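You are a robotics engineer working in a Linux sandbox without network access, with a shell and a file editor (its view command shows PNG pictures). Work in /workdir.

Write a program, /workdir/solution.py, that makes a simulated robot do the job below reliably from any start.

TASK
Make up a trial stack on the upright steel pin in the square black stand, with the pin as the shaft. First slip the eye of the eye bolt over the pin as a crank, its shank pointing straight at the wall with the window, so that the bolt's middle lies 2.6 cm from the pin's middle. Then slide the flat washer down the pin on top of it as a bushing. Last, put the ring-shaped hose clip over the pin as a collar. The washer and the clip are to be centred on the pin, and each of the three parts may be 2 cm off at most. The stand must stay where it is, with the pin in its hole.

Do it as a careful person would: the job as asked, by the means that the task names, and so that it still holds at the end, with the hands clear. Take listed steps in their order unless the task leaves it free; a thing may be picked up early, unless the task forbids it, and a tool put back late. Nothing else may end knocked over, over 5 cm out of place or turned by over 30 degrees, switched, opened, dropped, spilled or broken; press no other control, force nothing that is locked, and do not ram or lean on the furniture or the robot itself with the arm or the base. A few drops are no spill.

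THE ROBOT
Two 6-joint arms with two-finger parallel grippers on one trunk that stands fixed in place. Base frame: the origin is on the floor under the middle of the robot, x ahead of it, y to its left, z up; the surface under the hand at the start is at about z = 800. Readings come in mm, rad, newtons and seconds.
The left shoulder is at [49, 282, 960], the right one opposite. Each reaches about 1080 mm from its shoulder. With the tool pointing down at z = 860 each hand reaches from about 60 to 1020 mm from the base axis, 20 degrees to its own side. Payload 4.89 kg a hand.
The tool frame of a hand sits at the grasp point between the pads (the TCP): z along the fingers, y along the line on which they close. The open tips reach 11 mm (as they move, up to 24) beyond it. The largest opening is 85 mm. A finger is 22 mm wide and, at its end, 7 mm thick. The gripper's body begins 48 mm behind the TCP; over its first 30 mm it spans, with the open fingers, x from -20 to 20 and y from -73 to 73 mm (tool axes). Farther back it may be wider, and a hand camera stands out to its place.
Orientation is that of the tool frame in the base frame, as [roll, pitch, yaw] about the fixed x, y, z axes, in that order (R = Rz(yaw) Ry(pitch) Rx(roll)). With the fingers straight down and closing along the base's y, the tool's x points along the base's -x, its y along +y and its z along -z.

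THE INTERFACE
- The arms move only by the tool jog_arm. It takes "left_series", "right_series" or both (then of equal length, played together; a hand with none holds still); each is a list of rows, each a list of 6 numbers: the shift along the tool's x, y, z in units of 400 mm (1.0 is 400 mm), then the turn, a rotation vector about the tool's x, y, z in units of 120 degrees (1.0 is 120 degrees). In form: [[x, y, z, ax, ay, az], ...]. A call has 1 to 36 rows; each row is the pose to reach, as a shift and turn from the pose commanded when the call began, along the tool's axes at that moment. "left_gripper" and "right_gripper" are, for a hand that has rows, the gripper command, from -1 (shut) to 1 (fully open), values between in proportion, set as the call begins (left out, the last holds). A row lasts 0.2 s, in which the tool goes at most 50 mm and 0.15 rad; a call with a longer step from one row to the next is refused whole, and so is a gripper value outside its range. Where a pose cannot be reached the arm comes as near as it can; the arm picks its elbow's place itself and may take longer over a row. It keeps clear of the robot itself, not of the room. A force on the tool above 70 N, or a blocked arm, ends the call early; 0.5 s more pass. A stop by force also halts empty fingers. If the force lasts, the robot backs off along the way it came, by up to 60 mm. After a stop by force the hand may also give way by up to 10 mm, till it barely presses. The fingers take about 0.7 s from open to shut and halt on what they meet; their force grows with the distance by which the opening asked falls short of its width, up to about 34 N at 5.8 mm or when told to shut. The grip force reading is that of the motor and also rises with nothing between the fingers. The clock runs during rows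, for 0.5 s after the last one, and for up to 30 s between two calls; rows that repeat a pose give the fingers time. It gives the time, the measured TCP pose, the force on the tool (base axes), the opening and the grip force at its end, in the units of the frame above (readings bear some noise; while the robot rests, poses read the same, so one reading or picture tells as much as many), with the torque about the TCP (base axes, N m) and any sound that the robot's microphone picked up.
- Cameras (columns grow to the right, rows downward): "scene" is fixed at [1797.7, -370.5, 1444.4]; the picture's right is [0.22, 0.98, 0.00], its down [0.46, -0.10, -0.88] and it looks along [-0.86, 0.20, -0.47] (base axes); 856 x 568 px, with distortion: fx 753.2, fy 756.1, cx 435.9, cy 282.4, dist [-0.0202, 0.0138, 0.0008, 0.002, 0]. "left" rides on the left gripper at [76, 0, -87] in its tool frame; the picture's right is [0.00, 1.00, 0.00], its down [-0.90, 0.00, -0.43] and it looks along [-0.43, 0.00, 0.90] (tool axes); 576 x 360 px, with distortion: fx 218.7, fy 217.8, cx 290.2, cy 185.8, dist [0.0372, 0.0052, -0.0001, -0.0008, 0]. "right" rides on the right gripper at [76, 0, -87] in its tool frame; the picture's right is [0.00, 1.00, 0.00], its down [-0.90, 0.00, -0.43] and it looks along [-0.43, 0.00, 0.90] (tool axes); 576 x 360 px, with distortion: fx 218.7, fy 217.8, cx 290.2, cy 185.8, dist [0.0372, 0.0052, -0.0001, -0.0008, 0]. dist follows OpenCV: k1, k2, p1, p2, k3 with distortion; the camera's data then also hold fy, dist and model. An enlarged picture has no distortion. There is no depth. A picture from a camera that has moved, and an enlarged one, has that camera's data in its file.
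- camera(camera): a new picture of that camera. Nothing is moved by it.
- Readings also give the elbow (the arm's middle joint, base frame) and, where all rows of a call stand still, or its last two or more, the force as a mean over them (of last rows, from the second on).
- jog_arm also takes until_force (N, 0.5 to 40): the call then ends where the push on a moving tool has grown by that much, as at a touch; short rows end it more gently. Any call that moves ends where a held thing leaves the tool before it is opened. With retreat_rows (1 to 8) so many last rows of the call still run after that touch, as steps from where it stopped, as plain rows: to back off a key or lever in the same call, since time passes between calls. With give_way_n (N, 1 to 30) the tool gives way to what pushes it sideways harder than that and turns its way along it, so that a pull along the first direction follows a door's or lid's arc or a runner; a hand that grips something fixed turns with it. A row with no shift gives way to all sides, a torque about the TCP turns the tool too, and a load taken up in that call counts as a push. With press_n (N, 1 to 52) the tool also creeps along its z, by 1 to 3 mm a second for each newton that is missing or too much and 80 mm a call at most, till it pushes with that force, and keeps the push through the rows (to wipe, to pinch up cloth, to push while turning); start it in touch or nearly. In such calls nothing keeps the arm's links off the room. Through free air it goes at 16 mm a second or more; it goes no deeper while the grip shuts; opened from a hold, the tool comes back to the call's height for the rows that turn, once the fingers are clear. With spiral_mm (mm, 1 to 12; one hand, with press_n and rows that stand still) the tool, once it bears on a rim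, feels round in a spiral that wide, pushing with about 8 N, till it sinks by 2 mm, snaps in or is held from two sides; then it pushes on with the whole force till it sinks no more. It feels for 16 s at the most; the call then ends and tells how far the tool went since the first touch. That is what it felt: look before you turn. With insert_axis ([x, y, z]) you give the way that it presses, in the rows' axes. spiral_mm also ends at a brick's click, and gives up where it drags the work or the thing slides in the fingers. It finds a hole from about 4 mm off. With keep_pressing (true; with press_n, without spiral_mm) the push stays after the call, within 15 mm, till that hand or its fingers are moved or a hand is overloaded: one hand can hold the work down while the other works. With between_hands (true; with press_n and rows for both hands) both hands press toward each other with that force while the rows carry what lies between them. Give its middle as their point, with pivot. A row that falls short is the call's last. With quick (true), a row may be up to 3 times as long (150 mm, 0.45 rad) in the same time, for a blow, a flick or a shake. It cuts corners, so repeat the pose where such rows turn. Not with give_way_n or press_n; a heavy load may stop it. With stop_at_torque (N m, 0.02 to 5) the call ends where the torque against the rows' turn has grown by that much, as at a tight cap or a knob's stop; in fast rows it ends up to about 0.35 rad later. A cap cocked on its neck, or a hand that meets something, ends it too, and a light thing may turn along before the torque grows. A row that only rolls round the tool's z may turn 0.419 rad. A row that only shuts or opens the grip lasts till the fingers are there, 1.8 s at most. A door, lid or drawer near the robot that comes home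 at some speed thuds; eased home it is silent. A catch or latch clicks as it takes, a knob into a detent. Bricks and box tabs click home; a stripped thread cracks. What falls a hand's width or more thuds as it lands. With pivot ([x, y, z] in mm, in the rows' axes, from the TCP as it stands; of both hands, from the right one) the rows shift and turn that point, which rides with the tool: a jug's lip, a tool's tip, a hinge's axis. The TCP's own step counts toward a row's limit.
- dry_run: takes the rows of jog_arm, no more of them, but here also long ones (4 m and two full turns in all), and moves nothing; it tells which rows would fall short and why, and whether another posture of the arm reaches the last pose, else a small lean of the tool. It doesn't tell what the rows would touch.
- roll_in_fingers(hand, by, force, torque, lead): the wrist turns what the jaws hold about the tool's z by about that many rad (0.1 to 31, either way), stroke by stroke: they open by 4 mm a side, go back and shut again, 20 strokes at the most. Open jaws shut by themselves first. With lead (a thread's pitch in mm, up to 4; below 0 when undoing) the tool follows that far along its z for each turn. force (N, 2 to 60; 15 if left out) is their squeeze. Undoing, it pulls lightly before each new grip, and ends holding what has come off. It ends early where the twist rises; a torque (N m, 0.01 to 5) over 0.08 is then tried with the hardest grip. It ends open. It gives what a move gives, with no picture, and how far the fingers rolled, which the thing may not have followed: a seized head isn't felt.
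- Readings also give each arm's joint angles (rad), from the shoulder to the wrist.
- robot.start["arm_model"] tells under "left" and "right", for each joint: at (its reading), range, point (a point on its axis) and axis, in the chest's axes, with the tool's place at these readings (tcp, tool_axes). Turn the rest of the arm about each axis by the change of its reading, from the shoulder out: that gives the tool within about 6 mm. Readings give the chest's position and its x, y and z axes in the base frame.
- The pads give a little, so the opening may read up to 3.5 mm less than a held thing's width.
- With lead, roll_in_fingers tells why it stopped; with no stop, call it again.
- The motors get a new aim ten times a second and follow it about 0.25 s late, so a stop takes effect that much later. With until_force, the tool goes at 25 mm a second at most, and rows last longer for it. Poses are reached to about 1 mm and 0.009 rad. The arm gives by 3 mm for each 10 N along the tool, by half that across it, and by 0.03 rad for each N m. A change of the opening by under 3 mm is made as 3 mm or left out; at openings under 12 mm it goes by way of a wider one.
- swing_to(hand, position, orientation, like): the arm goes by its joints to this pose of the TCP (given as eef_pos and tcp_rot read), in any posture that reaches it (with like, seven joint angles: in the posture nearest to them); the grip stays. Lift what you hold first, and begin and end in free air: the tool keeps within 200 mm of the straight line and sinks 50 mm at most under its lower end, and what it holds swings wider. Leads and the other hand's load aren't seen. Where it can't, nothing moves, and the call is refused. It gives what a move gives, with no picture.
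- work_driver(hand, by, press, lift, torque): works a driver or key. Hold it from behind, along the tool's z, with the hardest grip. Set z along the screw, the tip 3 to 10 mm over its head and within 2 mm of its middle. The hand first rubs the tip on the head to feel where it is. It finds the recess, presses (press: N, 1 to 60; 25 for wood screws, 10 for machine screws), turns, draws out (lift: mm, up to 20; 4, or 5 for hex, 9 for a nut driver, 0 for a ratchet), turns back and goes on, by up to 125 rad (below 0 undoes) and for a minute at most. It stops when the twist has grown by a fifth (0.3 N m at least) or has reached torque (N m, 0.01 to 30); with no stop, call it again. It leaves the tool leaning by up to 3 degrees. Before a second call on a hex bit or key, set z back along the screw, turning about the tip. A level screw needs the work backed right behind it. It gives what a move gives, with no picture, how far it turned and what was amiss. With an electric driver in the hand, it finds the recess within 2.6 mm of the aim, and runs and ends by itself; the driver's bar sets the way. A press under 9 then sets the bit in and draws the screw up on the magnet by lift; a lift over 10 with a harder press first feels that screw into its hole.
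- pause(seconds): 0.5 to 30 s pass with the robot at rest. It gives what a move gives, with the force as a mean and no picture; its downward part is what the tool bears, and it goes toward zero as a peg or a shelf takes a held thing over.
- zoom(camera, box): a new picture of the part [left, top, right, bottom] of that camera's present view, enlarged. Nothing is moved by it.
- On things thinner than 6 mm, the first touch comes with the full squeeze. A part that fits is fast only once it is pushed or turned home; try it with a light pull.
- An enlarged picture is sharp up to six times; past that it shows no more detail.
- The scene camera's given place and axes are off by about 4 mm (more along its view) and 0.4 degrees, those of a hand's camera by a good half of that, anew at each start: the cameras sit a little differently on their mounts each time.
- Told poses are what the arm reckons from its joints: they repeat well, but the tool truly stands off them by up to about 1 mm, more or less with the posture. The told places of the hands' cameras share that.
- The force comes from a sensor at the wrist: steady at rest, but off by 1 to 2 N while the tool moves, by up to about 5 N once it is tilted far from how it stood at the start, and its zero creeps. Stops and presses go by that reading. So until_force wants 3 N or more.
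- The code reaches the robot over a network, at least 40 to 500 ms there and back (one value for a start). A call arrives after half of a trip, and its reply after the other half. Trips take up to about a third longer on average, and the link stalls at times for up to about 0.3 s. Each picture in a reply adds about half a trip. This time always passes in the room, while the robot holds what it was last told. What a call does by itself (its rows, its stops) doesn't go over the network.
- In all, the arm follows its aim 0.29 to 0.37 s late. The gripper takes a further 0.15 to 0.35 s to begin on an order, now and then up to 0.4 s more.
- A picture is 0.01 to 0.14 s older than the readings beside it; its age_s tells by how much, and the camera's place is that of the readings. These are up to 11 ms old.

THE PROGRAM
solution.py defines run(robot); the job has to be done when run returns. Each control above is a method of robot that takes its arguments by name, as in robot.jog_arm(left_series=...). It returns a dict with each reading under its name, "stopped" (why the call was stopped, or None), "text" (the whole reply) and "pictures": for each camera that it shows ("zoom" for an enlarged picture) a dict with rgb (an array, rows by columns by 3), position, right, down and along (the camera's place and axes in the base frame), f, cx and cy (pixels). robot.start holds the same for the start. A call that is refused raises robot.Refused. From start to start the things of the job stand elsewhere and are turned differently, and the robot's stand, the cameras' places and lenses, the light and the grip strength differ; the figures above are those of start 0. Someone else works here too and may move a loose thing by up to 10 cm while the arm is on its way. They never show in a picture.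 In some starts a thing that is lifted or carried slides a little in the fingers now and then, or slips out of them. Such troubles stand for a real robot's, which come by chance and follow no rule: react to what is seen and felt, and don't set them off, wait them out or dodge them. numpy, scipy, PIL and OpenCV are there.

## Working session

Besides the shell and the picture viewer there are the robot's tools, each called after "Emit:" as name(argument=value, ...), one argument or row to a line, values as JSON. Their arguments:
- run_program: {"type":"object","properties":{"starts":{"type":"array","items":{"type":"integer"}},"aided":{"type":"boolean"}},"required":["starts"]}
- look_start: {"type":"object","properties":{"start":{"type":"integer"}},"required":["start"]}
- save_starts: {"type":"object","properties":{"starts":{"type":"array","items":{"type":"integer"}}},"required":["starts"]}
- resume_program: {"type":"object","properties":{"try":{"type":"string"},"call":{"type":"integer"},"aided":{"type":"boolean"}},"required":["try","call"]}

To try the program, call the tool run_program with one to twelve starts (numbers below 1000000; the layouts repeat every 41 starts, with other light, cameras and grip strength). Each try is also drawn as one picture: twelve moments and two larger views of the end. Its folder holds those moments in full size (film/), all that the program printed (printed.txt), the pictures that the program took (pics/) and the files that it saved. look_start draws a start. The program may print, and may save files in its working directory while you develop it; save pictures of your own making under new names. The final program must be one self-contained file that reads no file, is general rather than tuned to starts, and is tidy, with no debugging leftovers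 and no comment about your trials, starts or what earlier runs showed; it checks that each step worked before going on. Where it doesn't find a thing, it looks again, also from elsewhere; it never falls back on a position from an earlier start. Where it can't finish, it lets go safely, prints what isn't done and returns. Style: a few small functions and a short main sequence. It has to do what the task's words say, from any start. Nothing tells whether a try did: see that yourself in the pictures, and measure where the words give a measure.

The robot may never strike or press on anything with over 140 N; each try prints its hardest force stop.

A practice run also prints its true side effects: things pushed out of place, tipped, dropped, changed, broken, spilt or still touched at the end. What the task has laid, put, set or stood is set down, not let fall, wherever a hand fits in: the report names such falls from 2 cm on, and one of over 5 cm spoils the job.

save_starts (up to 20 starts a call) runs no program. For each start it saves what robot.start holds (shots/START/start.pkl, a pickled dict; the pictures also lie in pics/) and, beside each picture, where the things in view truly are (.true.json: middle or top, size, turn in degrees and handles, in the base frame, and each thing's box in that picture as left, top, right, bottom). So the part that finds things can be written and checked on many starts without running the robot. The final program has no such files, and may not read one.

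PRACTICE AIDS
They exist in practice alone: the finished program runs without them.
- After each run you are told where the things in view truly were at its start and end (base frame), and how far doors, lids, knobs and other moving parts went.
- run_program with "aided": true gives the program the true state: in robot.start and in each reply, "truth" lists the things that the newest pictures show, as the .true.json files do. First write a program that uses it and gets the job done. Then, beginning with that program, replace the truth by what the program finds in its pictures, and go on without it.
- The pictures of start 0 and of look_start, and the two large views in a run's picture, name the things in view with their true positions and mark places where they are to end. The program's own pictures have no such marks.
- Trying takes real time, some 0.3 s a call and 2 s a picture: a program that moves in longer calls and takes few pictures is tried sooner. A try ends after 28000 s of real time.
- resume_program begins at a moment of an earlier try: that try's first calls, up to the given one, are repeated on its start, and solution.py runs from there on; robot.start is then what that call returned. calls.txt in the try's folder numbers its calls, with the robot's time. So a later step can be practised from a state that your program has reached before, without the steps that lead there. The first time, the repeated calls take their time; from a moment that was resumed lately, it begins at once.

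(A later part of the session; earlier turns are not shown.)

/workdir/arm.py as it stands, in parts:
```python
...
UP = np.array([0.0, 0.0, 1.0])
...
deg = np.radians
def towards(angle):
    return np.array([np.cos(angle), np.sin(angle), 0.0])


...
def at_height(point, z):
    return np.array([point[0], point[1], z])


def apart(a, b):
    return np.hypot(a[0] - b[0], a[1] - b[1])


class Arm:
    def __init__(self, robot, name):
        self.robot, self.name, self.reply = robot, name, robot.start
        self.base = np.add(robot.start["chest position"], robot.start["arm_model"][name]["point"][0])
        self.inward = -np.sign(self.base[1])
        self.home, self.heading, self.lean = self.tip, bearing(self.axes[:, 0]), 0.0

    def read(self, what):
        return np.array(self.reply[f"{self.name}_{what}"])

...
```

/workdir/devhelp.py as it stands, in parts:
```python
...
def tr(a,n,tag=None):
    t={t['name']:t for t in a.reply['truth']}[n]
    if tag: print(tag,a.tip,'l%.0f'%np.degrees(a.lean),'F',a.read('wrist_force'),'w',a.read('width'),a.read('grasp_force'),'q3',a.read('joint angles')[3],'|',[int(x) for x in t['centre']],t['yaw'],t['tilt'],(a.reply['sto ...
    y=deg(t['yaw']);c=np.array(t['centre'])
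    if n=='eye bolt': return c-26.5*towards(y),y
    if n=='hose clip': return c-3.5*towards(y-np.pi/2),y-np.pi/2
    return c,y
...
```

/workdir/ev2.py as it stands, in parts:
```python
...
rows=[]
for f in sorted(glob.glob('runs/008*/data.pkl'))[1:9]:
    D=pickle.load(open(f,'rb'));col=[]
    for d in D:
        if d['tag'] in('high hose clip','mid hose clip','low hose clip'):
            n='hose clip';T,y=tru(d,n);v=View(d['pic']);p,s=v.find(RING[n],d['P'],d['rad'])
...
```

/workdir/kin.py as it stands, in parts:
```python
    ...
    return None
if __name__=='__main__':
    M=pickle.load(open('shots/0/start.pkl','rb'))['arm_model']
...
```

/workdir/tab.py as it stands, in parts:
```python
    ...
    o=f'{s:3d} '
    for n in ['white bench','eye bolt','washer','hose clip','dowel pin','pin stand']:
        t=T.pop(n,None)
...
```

View /workdir/pics/a.png

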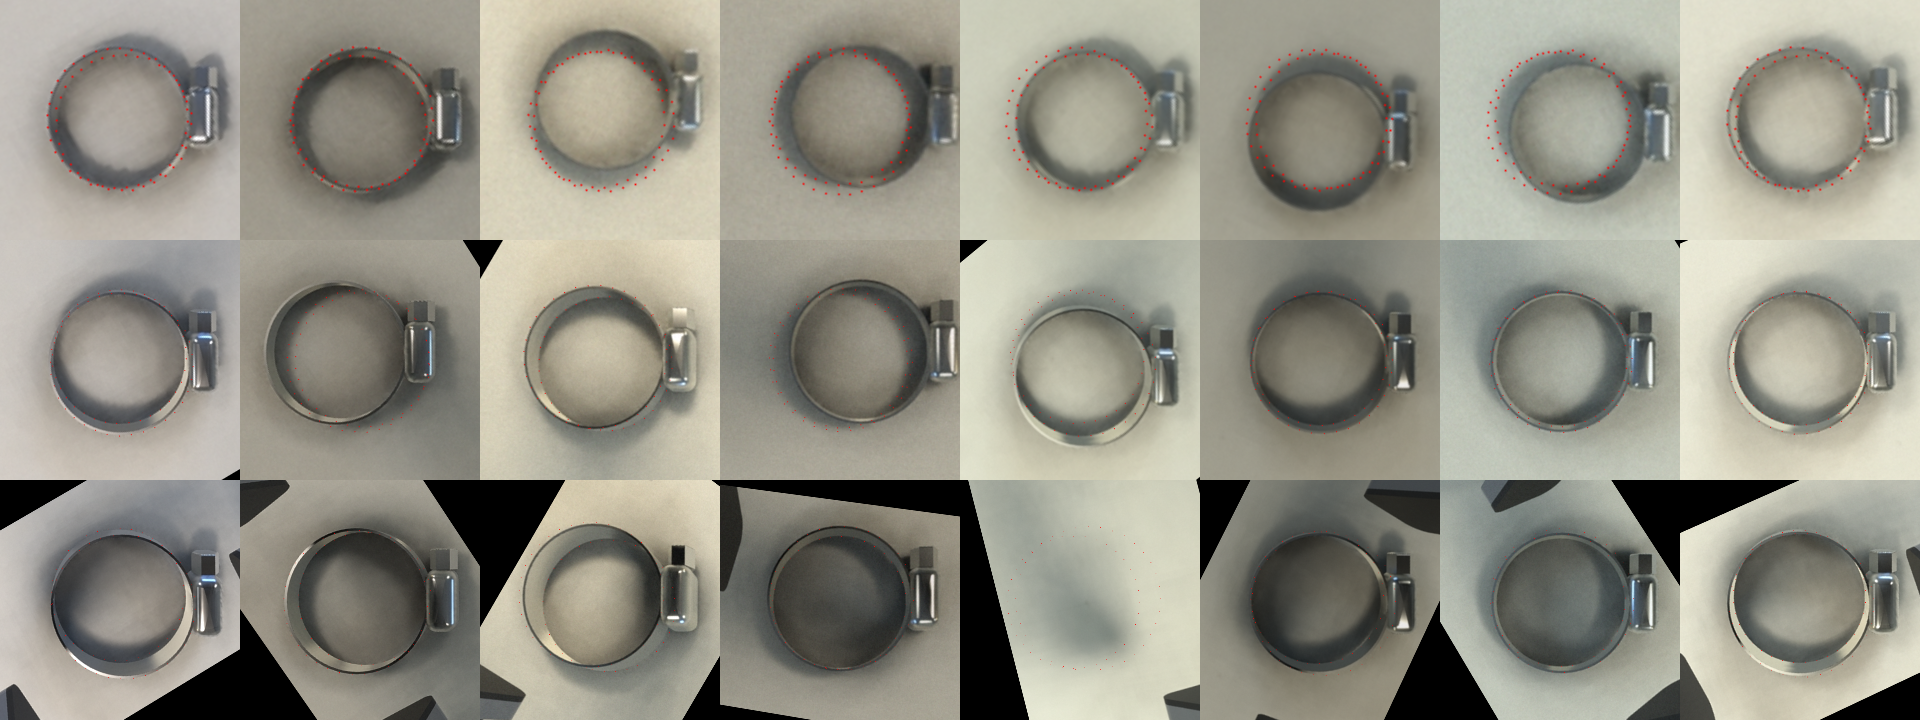

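```bash
cd /workdir; cat > percep.py <<'E'
def circle(radius, z, tube=0.0, facing=0, count=36):
    out = np.array([towards(a) for a in np.linspace(0, 2 * np.pi, count, endpoint=False)])
    return np.column_stack([radius * out + z * UP, np.cross(UP, out), facing * out, np.full(count, tube)])


def line(start, end, tube=0.0, count=16):
    along = np.subtract(end, start) / np.linalg.norm(np.subtract(end, start))
    return np.column_stack([np.linspace(start, end, count), np.tile([*along, 0, 0, 0, tube], (count, 1))])

def patch(x0,x1,y0,y1,z,step=1.0):
    return np.mgrid[x0:x1+step/2:step,y0:y1+step/2:step,z:z+1].reshape(3,-1).T

def turned(points, angle):
    return Rotation.from_euler("z", angle).apply(points)

RING={'eye bolt':np.vstack([circle(12,4,4),circle(12,4,-4)]),
 'washer':np.vstack([circle(12,2.5),circle(6.5,2.5),circle(12,0,facing=1,count=18),circle(6.5,0,facing=-1,count=18)]),
 'hose clip':np.vstack([circle(21,12),circle(20.2,12),circle(20.6,0)]),
 'dowel pin':np.vstack([circle(4.4,-.6,.6),circle(4.4,0),line([0,0,-2],[0,0,-12],5,6),line([0,0,-2],[0,0,-12],-5,6)])}
SIDE={'eye bolt':patch(20,66,-4,4,4),'hose clip':patch(24,29,-9,15,7)}

class View:
    def __init__(self, picture, point, shift=0.0):
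        self.eye = picture["position"] + shift
        lens = np.array([[picture["f"], 0, picture["cx"]], [0, picture["f"], picture["cy"]], [0, 0, 1]])
        self.matrix = lens @ [picture["right"], picture["down"], picture["along"]]
        self.scale = picture["f"] / np.linalg.norm(point - self.eye)
        self.grey = cv2.GaussianBlur(np.float32(picture["rgb"]).mean(axis=2), (0, 0), max(0.7, 0.15 * self.scale))
        slope = (cv2.Scharr(self.grey, -1, 1, 0) + 1j * cv2.Scharr(self.grey, -1, 0, 1)) * self.scale / 32
        power = abs(slope) ** 2
        self.edges = slope ** 2 / (power + K**2 + 4 * np.median(power))
        self.sharp = slope ** 2 / (power + 1) ** PW

    def pixels(self, points):
        p = (points - self.eye) @ self.matrix.T
        return (p[..., 0] + 1j * p[..., 1]) / p[..., 2]

    def sample(self, image, points, blur):
        at = self.pixels(points)
        image = cv2.GaussianBlur(np.float32(np.dstack([image.real, image.imag])), (0, 0), blur * self.scale)
        return cv2.remap(image, np.float32(at.real), np.float32(at.imag), cv2.INTER_LINEAR) @ [1, 1j]

    def scores(self, field, outline, places, blur):
        points, along, facing, tube = np.split(outline, [3, 6, 9], axis=1)
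        points = places[:, None] + points
        side = np.cross(along, self.eye - points)
        points = points + tube * side / np.linalg.norm(side, axis=2, keepdims=True)
        across = 1j * (self.pixels(points + 0.1 * along) - self.pixels(points))
        agree = (self.sample(field, points, blur) * across.conj() / across).real
        return np.average(agree, axis=1, weights=((self.eye - points) * facing).sum(axis=2) >= 0)

    def find(self, outline, point, radius):
        places = disc(point, radius, 1.5)
        scores = np.concatenate([self.scores(self.edges, outline, some, .5) for some in np.array_split(places, len(places) // 4000 + 1)])
        self.places,self.map=places,scores
        point = places[np.argmax(scores)]
        for blur, radius, step in ((0.25, 7, 0.4), (0.1, 0.6, 0.06)):
            places = disc(point, radius, step)
            point = places[np.argmax(self.scores(self.sharp, outline, places, blur))]
        return point, self.scores(self.edges, outline, point[None], .2)[0]

    def turn(self, side, point):
        angles = deg(np.arange(0,360,.5))
        s = self.sample(abs(self.edges)**3, point + np.array([turned(side, a) for a in angles]), .5).real.mean(axis=1)
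        return angles[np.argmax(s)], s.max(), s[abs((angles-angles[np.argmax(s)]+np.pi)%(2*np.pi)-np.pi)>.9].max()

def disc(point, radius, step):
    grid = patch(-radius,radius,-radius,radius,0,step)
    return point + grid[np.linalg.norm(grid, axis=1) <= radius]
K=6;PW=.6
E
cat > ev1.py <<'E'
exec(open('arm.py').read());exec(open('percep.py').read())
import pickle,glob,time
np.set_printoptions(precision=1,suppress=True,linewidth=200)
def tru(d,n):
    t={t['name']:t for t in d['truth']}.get(n)
    if not t: return None,None
    y=deg(t['yaw']);c=at_height(t['centre'],854 if n=='dowel pin' else 800)
    if n=='eye bolt': return c-26.5*towards(y),y
    if n=='hose clip': return c-3.5*towards(y-np.pi/2),y-np.pi/2
    return c,y
if __name__=='__main__':
  R={}
  for f in sorted(glob.glob('runs/008*/data.pkl')):
    D=pickle.load(open(f,'rb'));A=[];B=[];S=[]
    for d in D:
        if 'pin' in d['tag'] and 'high' not in d['tag']:
            v=View(d['pic'],d['P']);p,s=v.find(RING['dowel pin'],d['P'],12);r=p-v.eye
            A.append(np.c_[np.eye(2),-np.c_[np.eye(2),-r[:2]/r[2]]@d['axes']]);B.append(p[:2]);S.append(s);P=d['P']
    x=np.linalg.lstsq(np.vstack(A),np.hstack(B),rcond=None)[0];off=np.r_[x[:2]-P[:2],0]
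    R.setdefault('cal',[]).append('%.2f %.2f'%(abs(np.vstack(A)@x-np.hstack(B)).max(),min(S)))
    for d in D:
        n=d['tag'].split(' ',1)[-1]
        if n in ('washer','eye bolt','hose clip') or d['tag']=='high dowel pin':
            T,y=tru(d,n)
            v=View(d['pic'],d['P'],d['axes']@x[2:] if d['hand']=='right' else 0);p,s=v.find(RING[n],d['P'],d['rad'])
            other=v.map[np.linalg.norm(v.places-p,axis=1)>12].max()
            if apart(T,d['P'])>d['rad']: o='gone %.2f'%s
            else:
              o='%.1f %.2f/%.2f'%(apart(p-off,T),s,other)
              if n in SIDE:
                a,s,s2=v.turn(SIDE[n],p)
                R.setdefault(d['tag']+' yaw',[]).append('%.1f %.2f/%.2f'%((np.degrees(a-y)+180)%360-180,s,s2))
            R.setdefault(d['tag'],[]).append(o)
  for k in sorted(R): print(k,':',' | '.join(R[k]))
E
time python3 ev1.py
```

```text
cal : 0.27 0.70 | 2.18 0.74 | 0.35 0.68 | 0.31 0.69 | 0.28 0.66 | 0.25 0.70 | 0.30 0.58 | 0.33 0.68 | 1.03 0.66 | 0.26 0.67 | 0.36 0.67 | 0.21 0.71
high dowel pin : 51.3 0.89/0.76 | 44.8 0.86/0.69 | 51.8 0.83/0.63 | 67.9 0.87/0.72 | 43.9 0.86/0.66 | 45.1 0.90/0.70 | 44.1 0.85/0.62 | 43.1 0.89/0.73 | 68.3 0.90/0.67 | 51.4 0.88/0.65 | 51.6 0.90/0.63 | 67.2 0.90/0.72
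high eye bolt : 3.8 0.56/0.14 | 5.9 0.59/0.15 | 3.0 0.57/0.27 | 2.9 0.61/0.15 | 2.2 0.62/0.21 | 3.5 0.62/0.14 | 2.7 0.60/0.14 | 2.5 0.56/0.15 | 3.3 0.60/0.13 | 3.5 0.51/0.30 | 2.6 0.62/0.31 | 3.1 0.64/0.16
high eye bolt yaw : -5.0 0.41/0.04 | 0.5 0.54/0.02 | 0.0 0.50/0.30 | -2.0 0.55/0.02 | 0.0 0.57/0.11 | -2.0 0.52/0.03 | -1.5 0.53/0.02 | -2.5 0.50/0.02 | 0.0 0.56/0.02 | -4.5 0.42/0.04 | -0.5 0.49/0.02 | -0.5 0.49/0.02
high hose clip : 2.2 0.67/0.34 | 0.9 0.68/0.30 | 1.9 0.65/0.22 | 5.1 0.66/0.29 | 9.4 0.63/0.27 | 0.6 0.61/0.30 | 3.0 0.64/0.26 | 3.3 0.60/0.22 | 2.2 0.65/0.32 | 2.9 0.67/0.32 | 2.9 0.68/0.27 | 0.6 0.68/0.25
high hose clip yaw : 2.0 0.50/0.35 | -4.5 0.61/0.31 | 1.5 0.51/0.31 | -1.0 0.53/0.32 | 4.0 0.41/0.20 | 0.5 0.53/0.31 | 11.5 0.40/0.23 | 8.5 0.52/0.25 | -6.5 0.62/0.30 | 0.5 0.52/0.21 | 2.0 0.57/0.39 | 1.0 0.47/0.30
high washer : 1.6 0.52/0.09 | 2.0 0.69/0.26 | 0.8 0.57/0.09 | 0.6 0.52/0.05 | 1.2 0.62/0.08 | 0.6 0.64/0.18 | 1.4 0.52/0.10 | 1.6 0.59/0.17 | 1.8 0.64/0.10 | 87.7 0.59/0.42 | 1.3 0.68/0.11 | 1.4 0.59/0.07
low eye bolt : gone 0.11 | 3.5 0.44/0.13 | gone 0.08 | gone 0.11 | gone 0.06 | 0.4 0.69/0.12 | 0.4 0.69/0.09 | 0.4 0.67/0.08 | 0.5 0.51/0.09 | 0.1 0.66/0.08 | 0.6 0.70/0.10 | 0.3 0.73/0.12
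low eye bolt yaw : 2.0 0.38/0.06 | 0.0 0.41/0.10 | 3.5 0.34/0.05 | 3.0 0.33/0.06 | 0.0 0.36/0.07 | 2.5 0.29/0.05 | 1.5 0.39/0.08 | 0.5 0.41/0.11
low hose clip : 2.6 0.68/0.14 | 1.4 0.60/0.15 | 1.7 0.72/0.14 | 2.9 0.55/0.15 | 4.1 0.65/0.11 | gone 0.10 | 2.2 0.51/0.14 | 3.9 0.53/0.09 | 1.5 0.67/0.16 | 2.9 0.68/0.14 | 3.1 0.69/0.14 | 0.7 0.61/0.09
low hose clip yaw : 0.0 0.56/0.13 | -3.5 0.58/0.09 | -0.5 0.39/0.06 | 2.0 0.39/0.08 | 2.5 0.50/0.08 | -0.5 0.54/0.08 | 0.0 0.45/0.08 | -0.5 0.50/0.11 | -3.5 0.50/0.15 | 4.0 0.63/0.12 | 1.0 0.44/0.09
low washer : 0.3 0.58/0.07 | 1.1 0.59/0.09 | 0.5 0.61/0.06 | 0.3 0.57/0.04 | 0.3 0.63/0.08 | 0.2 0.62/0.08 | 0.2 0.59/0.06 | 0.3 0.65/0.06 | 0.7 0.57/0.07 | 0.1 0.51/0.09 | 0.4 0.67/0.08 | gone 0.17
mid eye bolt : 3.5 0.59/0.11 | 5.0 0.43/0.10 | 0.2 0.69/0.15 | 0.7 0.65/0.11 | 2.3 0.66/0.09 | 3.5 0.68/0.12 | 0.2 0.69/0.10 | 0.5 0.71/0.12 | 3.7 0.62/0.12 | 4.4 0.36/0.10 | 3.3 0.60/0.12 | 3.6 0.64/0.15
mid eye bolt yaw : -1.5 0.43/0.09 | 4.5 0.66/0.02 | 1.5 0.67/0.22 | -2.0 0.57/0.10 | 1.0 0.61/0.06 | 0.0 0.53/0.09 | 1.5 0.67/0.01 | 1.5 0.65/0.01 | -0.5 0.49/0.09 | 4.5 0.55/0.02 | 2.0 0.61/0.06 | 0.0 0.54/0.09
mid hose clip : 2.1 0.77/0.18 | 0.7 0.70/0.22 | 1.8 0.76/0.18 | 3.1 0.72/0.16 | 3.4 0.70/0.14 | 1.0 0.62/0.19 | 1.8 0.69/0.14 | 2.9 0.66/0.12 | 2.5 0.78/0.26 | 2.6 0.77/0.22 | 3.4 0.79/0.20 | 0.2 0.76/0.15
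mid hose clip yaw : 0.0 0.54/0.15 | -0.5 0.61/0.15 | 0.0 0.43/0.13 | 0.0 0.52/0.19 | 2.0 0.55/0.12 | -1.0 0.61/0.14 | 0.0 0.47/0.12 | 2.0 0.48/0.11 | -1.5 0.59/0.13 | 3.5 0.59/0.18 | 2.0 0.70/0.25 | 0.5 0.49/0.12
mid washer : 0.4 0.61/0.06 | 1.1 0.56/0.04 | 0.2 0.57/0.04 | 0.5 0.60/0.04 | 0.4 0.61/0.04 | 0.4 0.65/0.04 | 0.4 0.60/0.05 | 0.4 0.65/0.05 | 1.2 0.56/0.07 | 0.5 0.60/0.15 | 0.4 0.67/0.07 | 0.4 0.64/0.04<string>:47: RuntimeWarning: invalid value encountered in divide
<string>:36: RuntimeWarning: invalid value encountered in divide
<string>:49: RuntimeWarning: invalid value encountered in divide

real	0m59.487s
user	0m57.692s
sys	0m2.522s
```

```bash
cd /workdir; python3 - <<'E'
s=open('percep.py').read()
s=s.replace("np.vstack([circle(12,4,4),circle(12,4,-4)])","np.vstack([circle(12,4,t,count=28) for t in (4,3,1,-1,-3,-4)])")
s=s.replace("np.vstack([circle(4.4,-.6,.6),circle(4.4,0),","np.vstack([circle(4.4,-.6,.6),circle(4.7,-.2),circle(4.4,0),circle(4.15,0),")
s=s.replace("side / np.linalg.norm(side, axis=2, keepdims=True)","side / (np.linalg.norm(side, axis=2, keepdims=True)+1e-9)").replace("self.pixels(points))\n","self.pixels(points))+1e-9\n")
s=s.replace("""        scores = np.concatenate(""","""        busy = self.sample(abs(self.edges)**3, places[:len(places)//10*10].reshape(-1,10,3), 10).real.ravel()
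        places = places[:len(busy)][busy >= min(0.015, busy.max())]
        self.n=len(places)
        scores = np.concatenate(""")
s=s.replace("K=6;PW=.6","import os;K=float(os.environ.get('K',6));PW=float(os.environ.get('PW',.75))")
open('percep.py','w').write(s)
E
(PW=.75 python3 ev1.py > e1.txt &  PW=.85 K=8 python3 ev1.py > e2.txt; wait); grep -v 'high dowel\|clip yaw' e1.txt; echo; grep '^cal\|mid eye bolt :\|clip :' e2.txt
```

```text
cal : 0.28 0.68 | 0.24 0.68 | 0.41 0.65 | 0.30 0.68 | 0.28 0.65 | 0.20 0.72 | 0.34 0.56 | 0.22 0.69 | 0.19 0.66 | 0.37 0.62 | 0.26 0.67 | 0.16 0.69
high eye bolt : 0.5 0.62/0.13 | 1.4 0.64/0.14 | 0.4 0.63/0.23 | 0.7 0.67/0.13 | 1.1 0.66/0.15 | 2.0 0.61/0.14 | 1.1 0.65/0.13 | 1.7 0.65/0.12 | 0.7 0.68/0.13 | 0.9 0.64/0.34 | 0.7 0.64/0.26 | 0.5 0.68/0.13
high eye bolt yaw : -1.5 0.43/0.01 | -2.0 0.54/0.03 | -0.5 0.50/0.31 | -2.0 0.55/0.02 | -0.5 0.56/0.11 | -3.5 0.52/0.03 | -1.5 0.53/0.01 | -1.5 0.52/0.01 | -2.0 0.55/0.02 | -1.0 0.43/0.01 | -1.5 0.49/0.01 | -1.5 0.49/0.01
high hose clip : 2.3 0.67/0.34 | 1.7 0.68/0.30 | 2.0 0.65/0.22 | 5.2 0.67/0.29 | 9.6 0.63/0.27 | 0.4 0.61/0.30 | 2.9 0.64/0.26 | 3.3 0.59/0.22 | 2.5 0.65/0.32 | 2.9 0.67/0.32 | 2.9 0.68/0.27 | 0.7 0.68/0.25
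high washer : 1.3 0.52/0.09 | 0.5 0.70/0.29 | 0.9 0.57/0.09 | 1.6 0.53/0.05 | 1.2 0.62/0.08 | 0.7 0.64/0.18 | 1.1 0.54/0.10 | 1.5 0.59/0.17 | 1.0 0.64/0.09 | 87.6 0.60/0.42 | 1.4 0.69/0.11 | 1.3 0.59/0.07
low eye bolt : gone 0.06 | 0.2 0.58/0.09 | gone 0.05 | gone 0.08 | gone 0.10 | 0.7 0.64/0.11 | 0.2 0.57/0.09 | 0.5 0.53/0.08 | 1.3 0.60/0.08 | 0.2 0.53/0.08 | 0.5 0.64/0.10 | 0.9 0.67/0.11
low eye bolt yaw : 3.0 0.35/0.06 | 0.0 0.40/0.11 | 3.5 0.34/0.05 | 2.5 0.33/0.06 | 0.0 0.40/0.07 | 2.5 0.29/0.05 | 2.5 0.37/0.08 | 0.5 0.39/0.11
low hose clip : 2.5 0.67/0.14 | 0.6 0.61/0.15 | 1.7 0.72/0.14 | 3.0 0.55/0.15 | 4.1 0.65/0.11 | gone 0.10 | 2.3 0.51/0.14 | 3.8 0.53/0.09 | 1.6 0.67/0.16 | 2.9 0.68/0.14 | 3.1 0.69/0.14 | 0.7 0.61/0.09
low washer : 0.2 0.59/0.07 | 0.5 0.66/0.09 | 0.6 0.60/0.06 | 0.3 0.57/0.04 | 0.2 0.64/0.08 | 0.2 0.62/0.08 | 0.3 0.60/0.07 | 0.2 0.66/0.06 | 0.2 0.58/0.07 | 0.2 0.51/0.09 | 0.4 0.67/0.08 | gone 0.17
mid eye bolt : 0.3 0.61/0.12 | 1.4 0.65/0.09 | 0.8 0.65/0.16 | 0.5 0.65/0.11 | 0.7 0.67/0.09 | 0.6 0.66/0.12 | 1.5 0.65/0.10 | 1.4 0.65/0.10 | 1.3 0.65/0.10 | 1.1 0.58/0.09 | 0.4 0.65/0.11 | 1.9 0.68/0.11
mid eye bolt yaw : -1.0 0.46/0.09 | 1.0 0.70/0.01 | 2.0 0.67/0.22 | -2.5 0.56/0.10 | 1.5 0.63/0.06 | 1.0 0.56/0.09 | 1.0 0.67/0.01 | 0.0 0.65/0.01 | -1.5 0.56/0.08 | 0.5 0.59/0.01 | 1.5 0.64/0.06 | 0.5 0.59/0.09
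mid hose clip : 2.2 0.77/0.18 | 0.1 0.70/0.22 | 1.8 0.76/0.18 | 3.2 0.72/0.16 | 3.5 0.69/0.14 | 0.6 0.63/0.19 | 1.7 0.69/0.14 | 2.8 0.66/0.14 | 2.6 0.78/0.26 | 2.5 0.77/0.22 | 3.3 0.79/0.20 | 0.1 0.76/0.15
mid washer : 0.3 0.61/0.06 | 0.2 0.64/0.04 | 0.3 0.56/0.04 | 0.5 0.61/0.04 | 0.5 0.62/0.04 | 0.4 0.65/0.04 | 0.6 0.61/0.05 | 0.5 0.66/0.05 | 0.2 0.60/0.07 | 0.5 0.59/0.15 | 0.4 0.67/0.07 | 0.5 0.64/0.04

cal : 0.27 0.68 | 0.22 0.68 | 0.36 0.65 | 0.34 0.68 | 0.25 0.64 | 0.23 0.72 | 0.39 0.56 | 0.23 0.69 | 0.19 0.66 | 0.40 0.61 | 0.29 0.66 | 0.16 0.68
high hose clip : 2.3 0.62/0.27 | 1.7 0.63/0.26 | 2.0 0.60/0.18 | 5.3 0.60/0.23 | 9.7 0.56/0.23 | 0.4 0.56/0.25 | 3.0 0.58/0.20 | 9.5 0.54/0.26 | 2.5 0.60/0.27 | 3.0 0.62/0.26 | 7.9 0.66/0.33 | 0.7 0.64/0.20
low hose clip : 2.5 0.65/0.13 | 0.6 0.60/0.13 | 1.7 0.71/0.12 | 3.2 0.55/0.14 | 4.1 0.63/0.10 | gone 0.07 | 2.4 0.47/0.12 | 3.5 0.52/0.08 | 1.6 0.65/0.14 | 2.9 0.67/0.12 | 3.0 0.68/0.13 | 0.7 0.60/0.09
mid eye bolt : 0.3 0.58/0.11 | 1.3 0.62/0.09 | 0.8 0.62/0.14 | 0.5 0.63/0.11 | 0.6 0.64/0.09 | 0.6 0.63/0.11 | 1.5 0.61/0.10 | 1.4 0.62/0.09 | 1.4 0.63/0.10 | 1.1 0.55/0.09 | 0.3 0.62/0.10 | 2.0 0.64/0.10
mid hose clip : 2.1 0.75/0.16 | 0.2 0.68/0.19 | 1.8 0.74/0.16 | 3.1 0.70/0.15 | 3.5 0.67/0.12 | 0.1 0.60/0.20 | 1.7 0.64/0.11 | 2.8 0.64/0.13 | 2.7 0.76/0.23 | 2.6 0.75/0.19 | 3.3 0.77/0.20 | 0.1 0.75/0.14
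```

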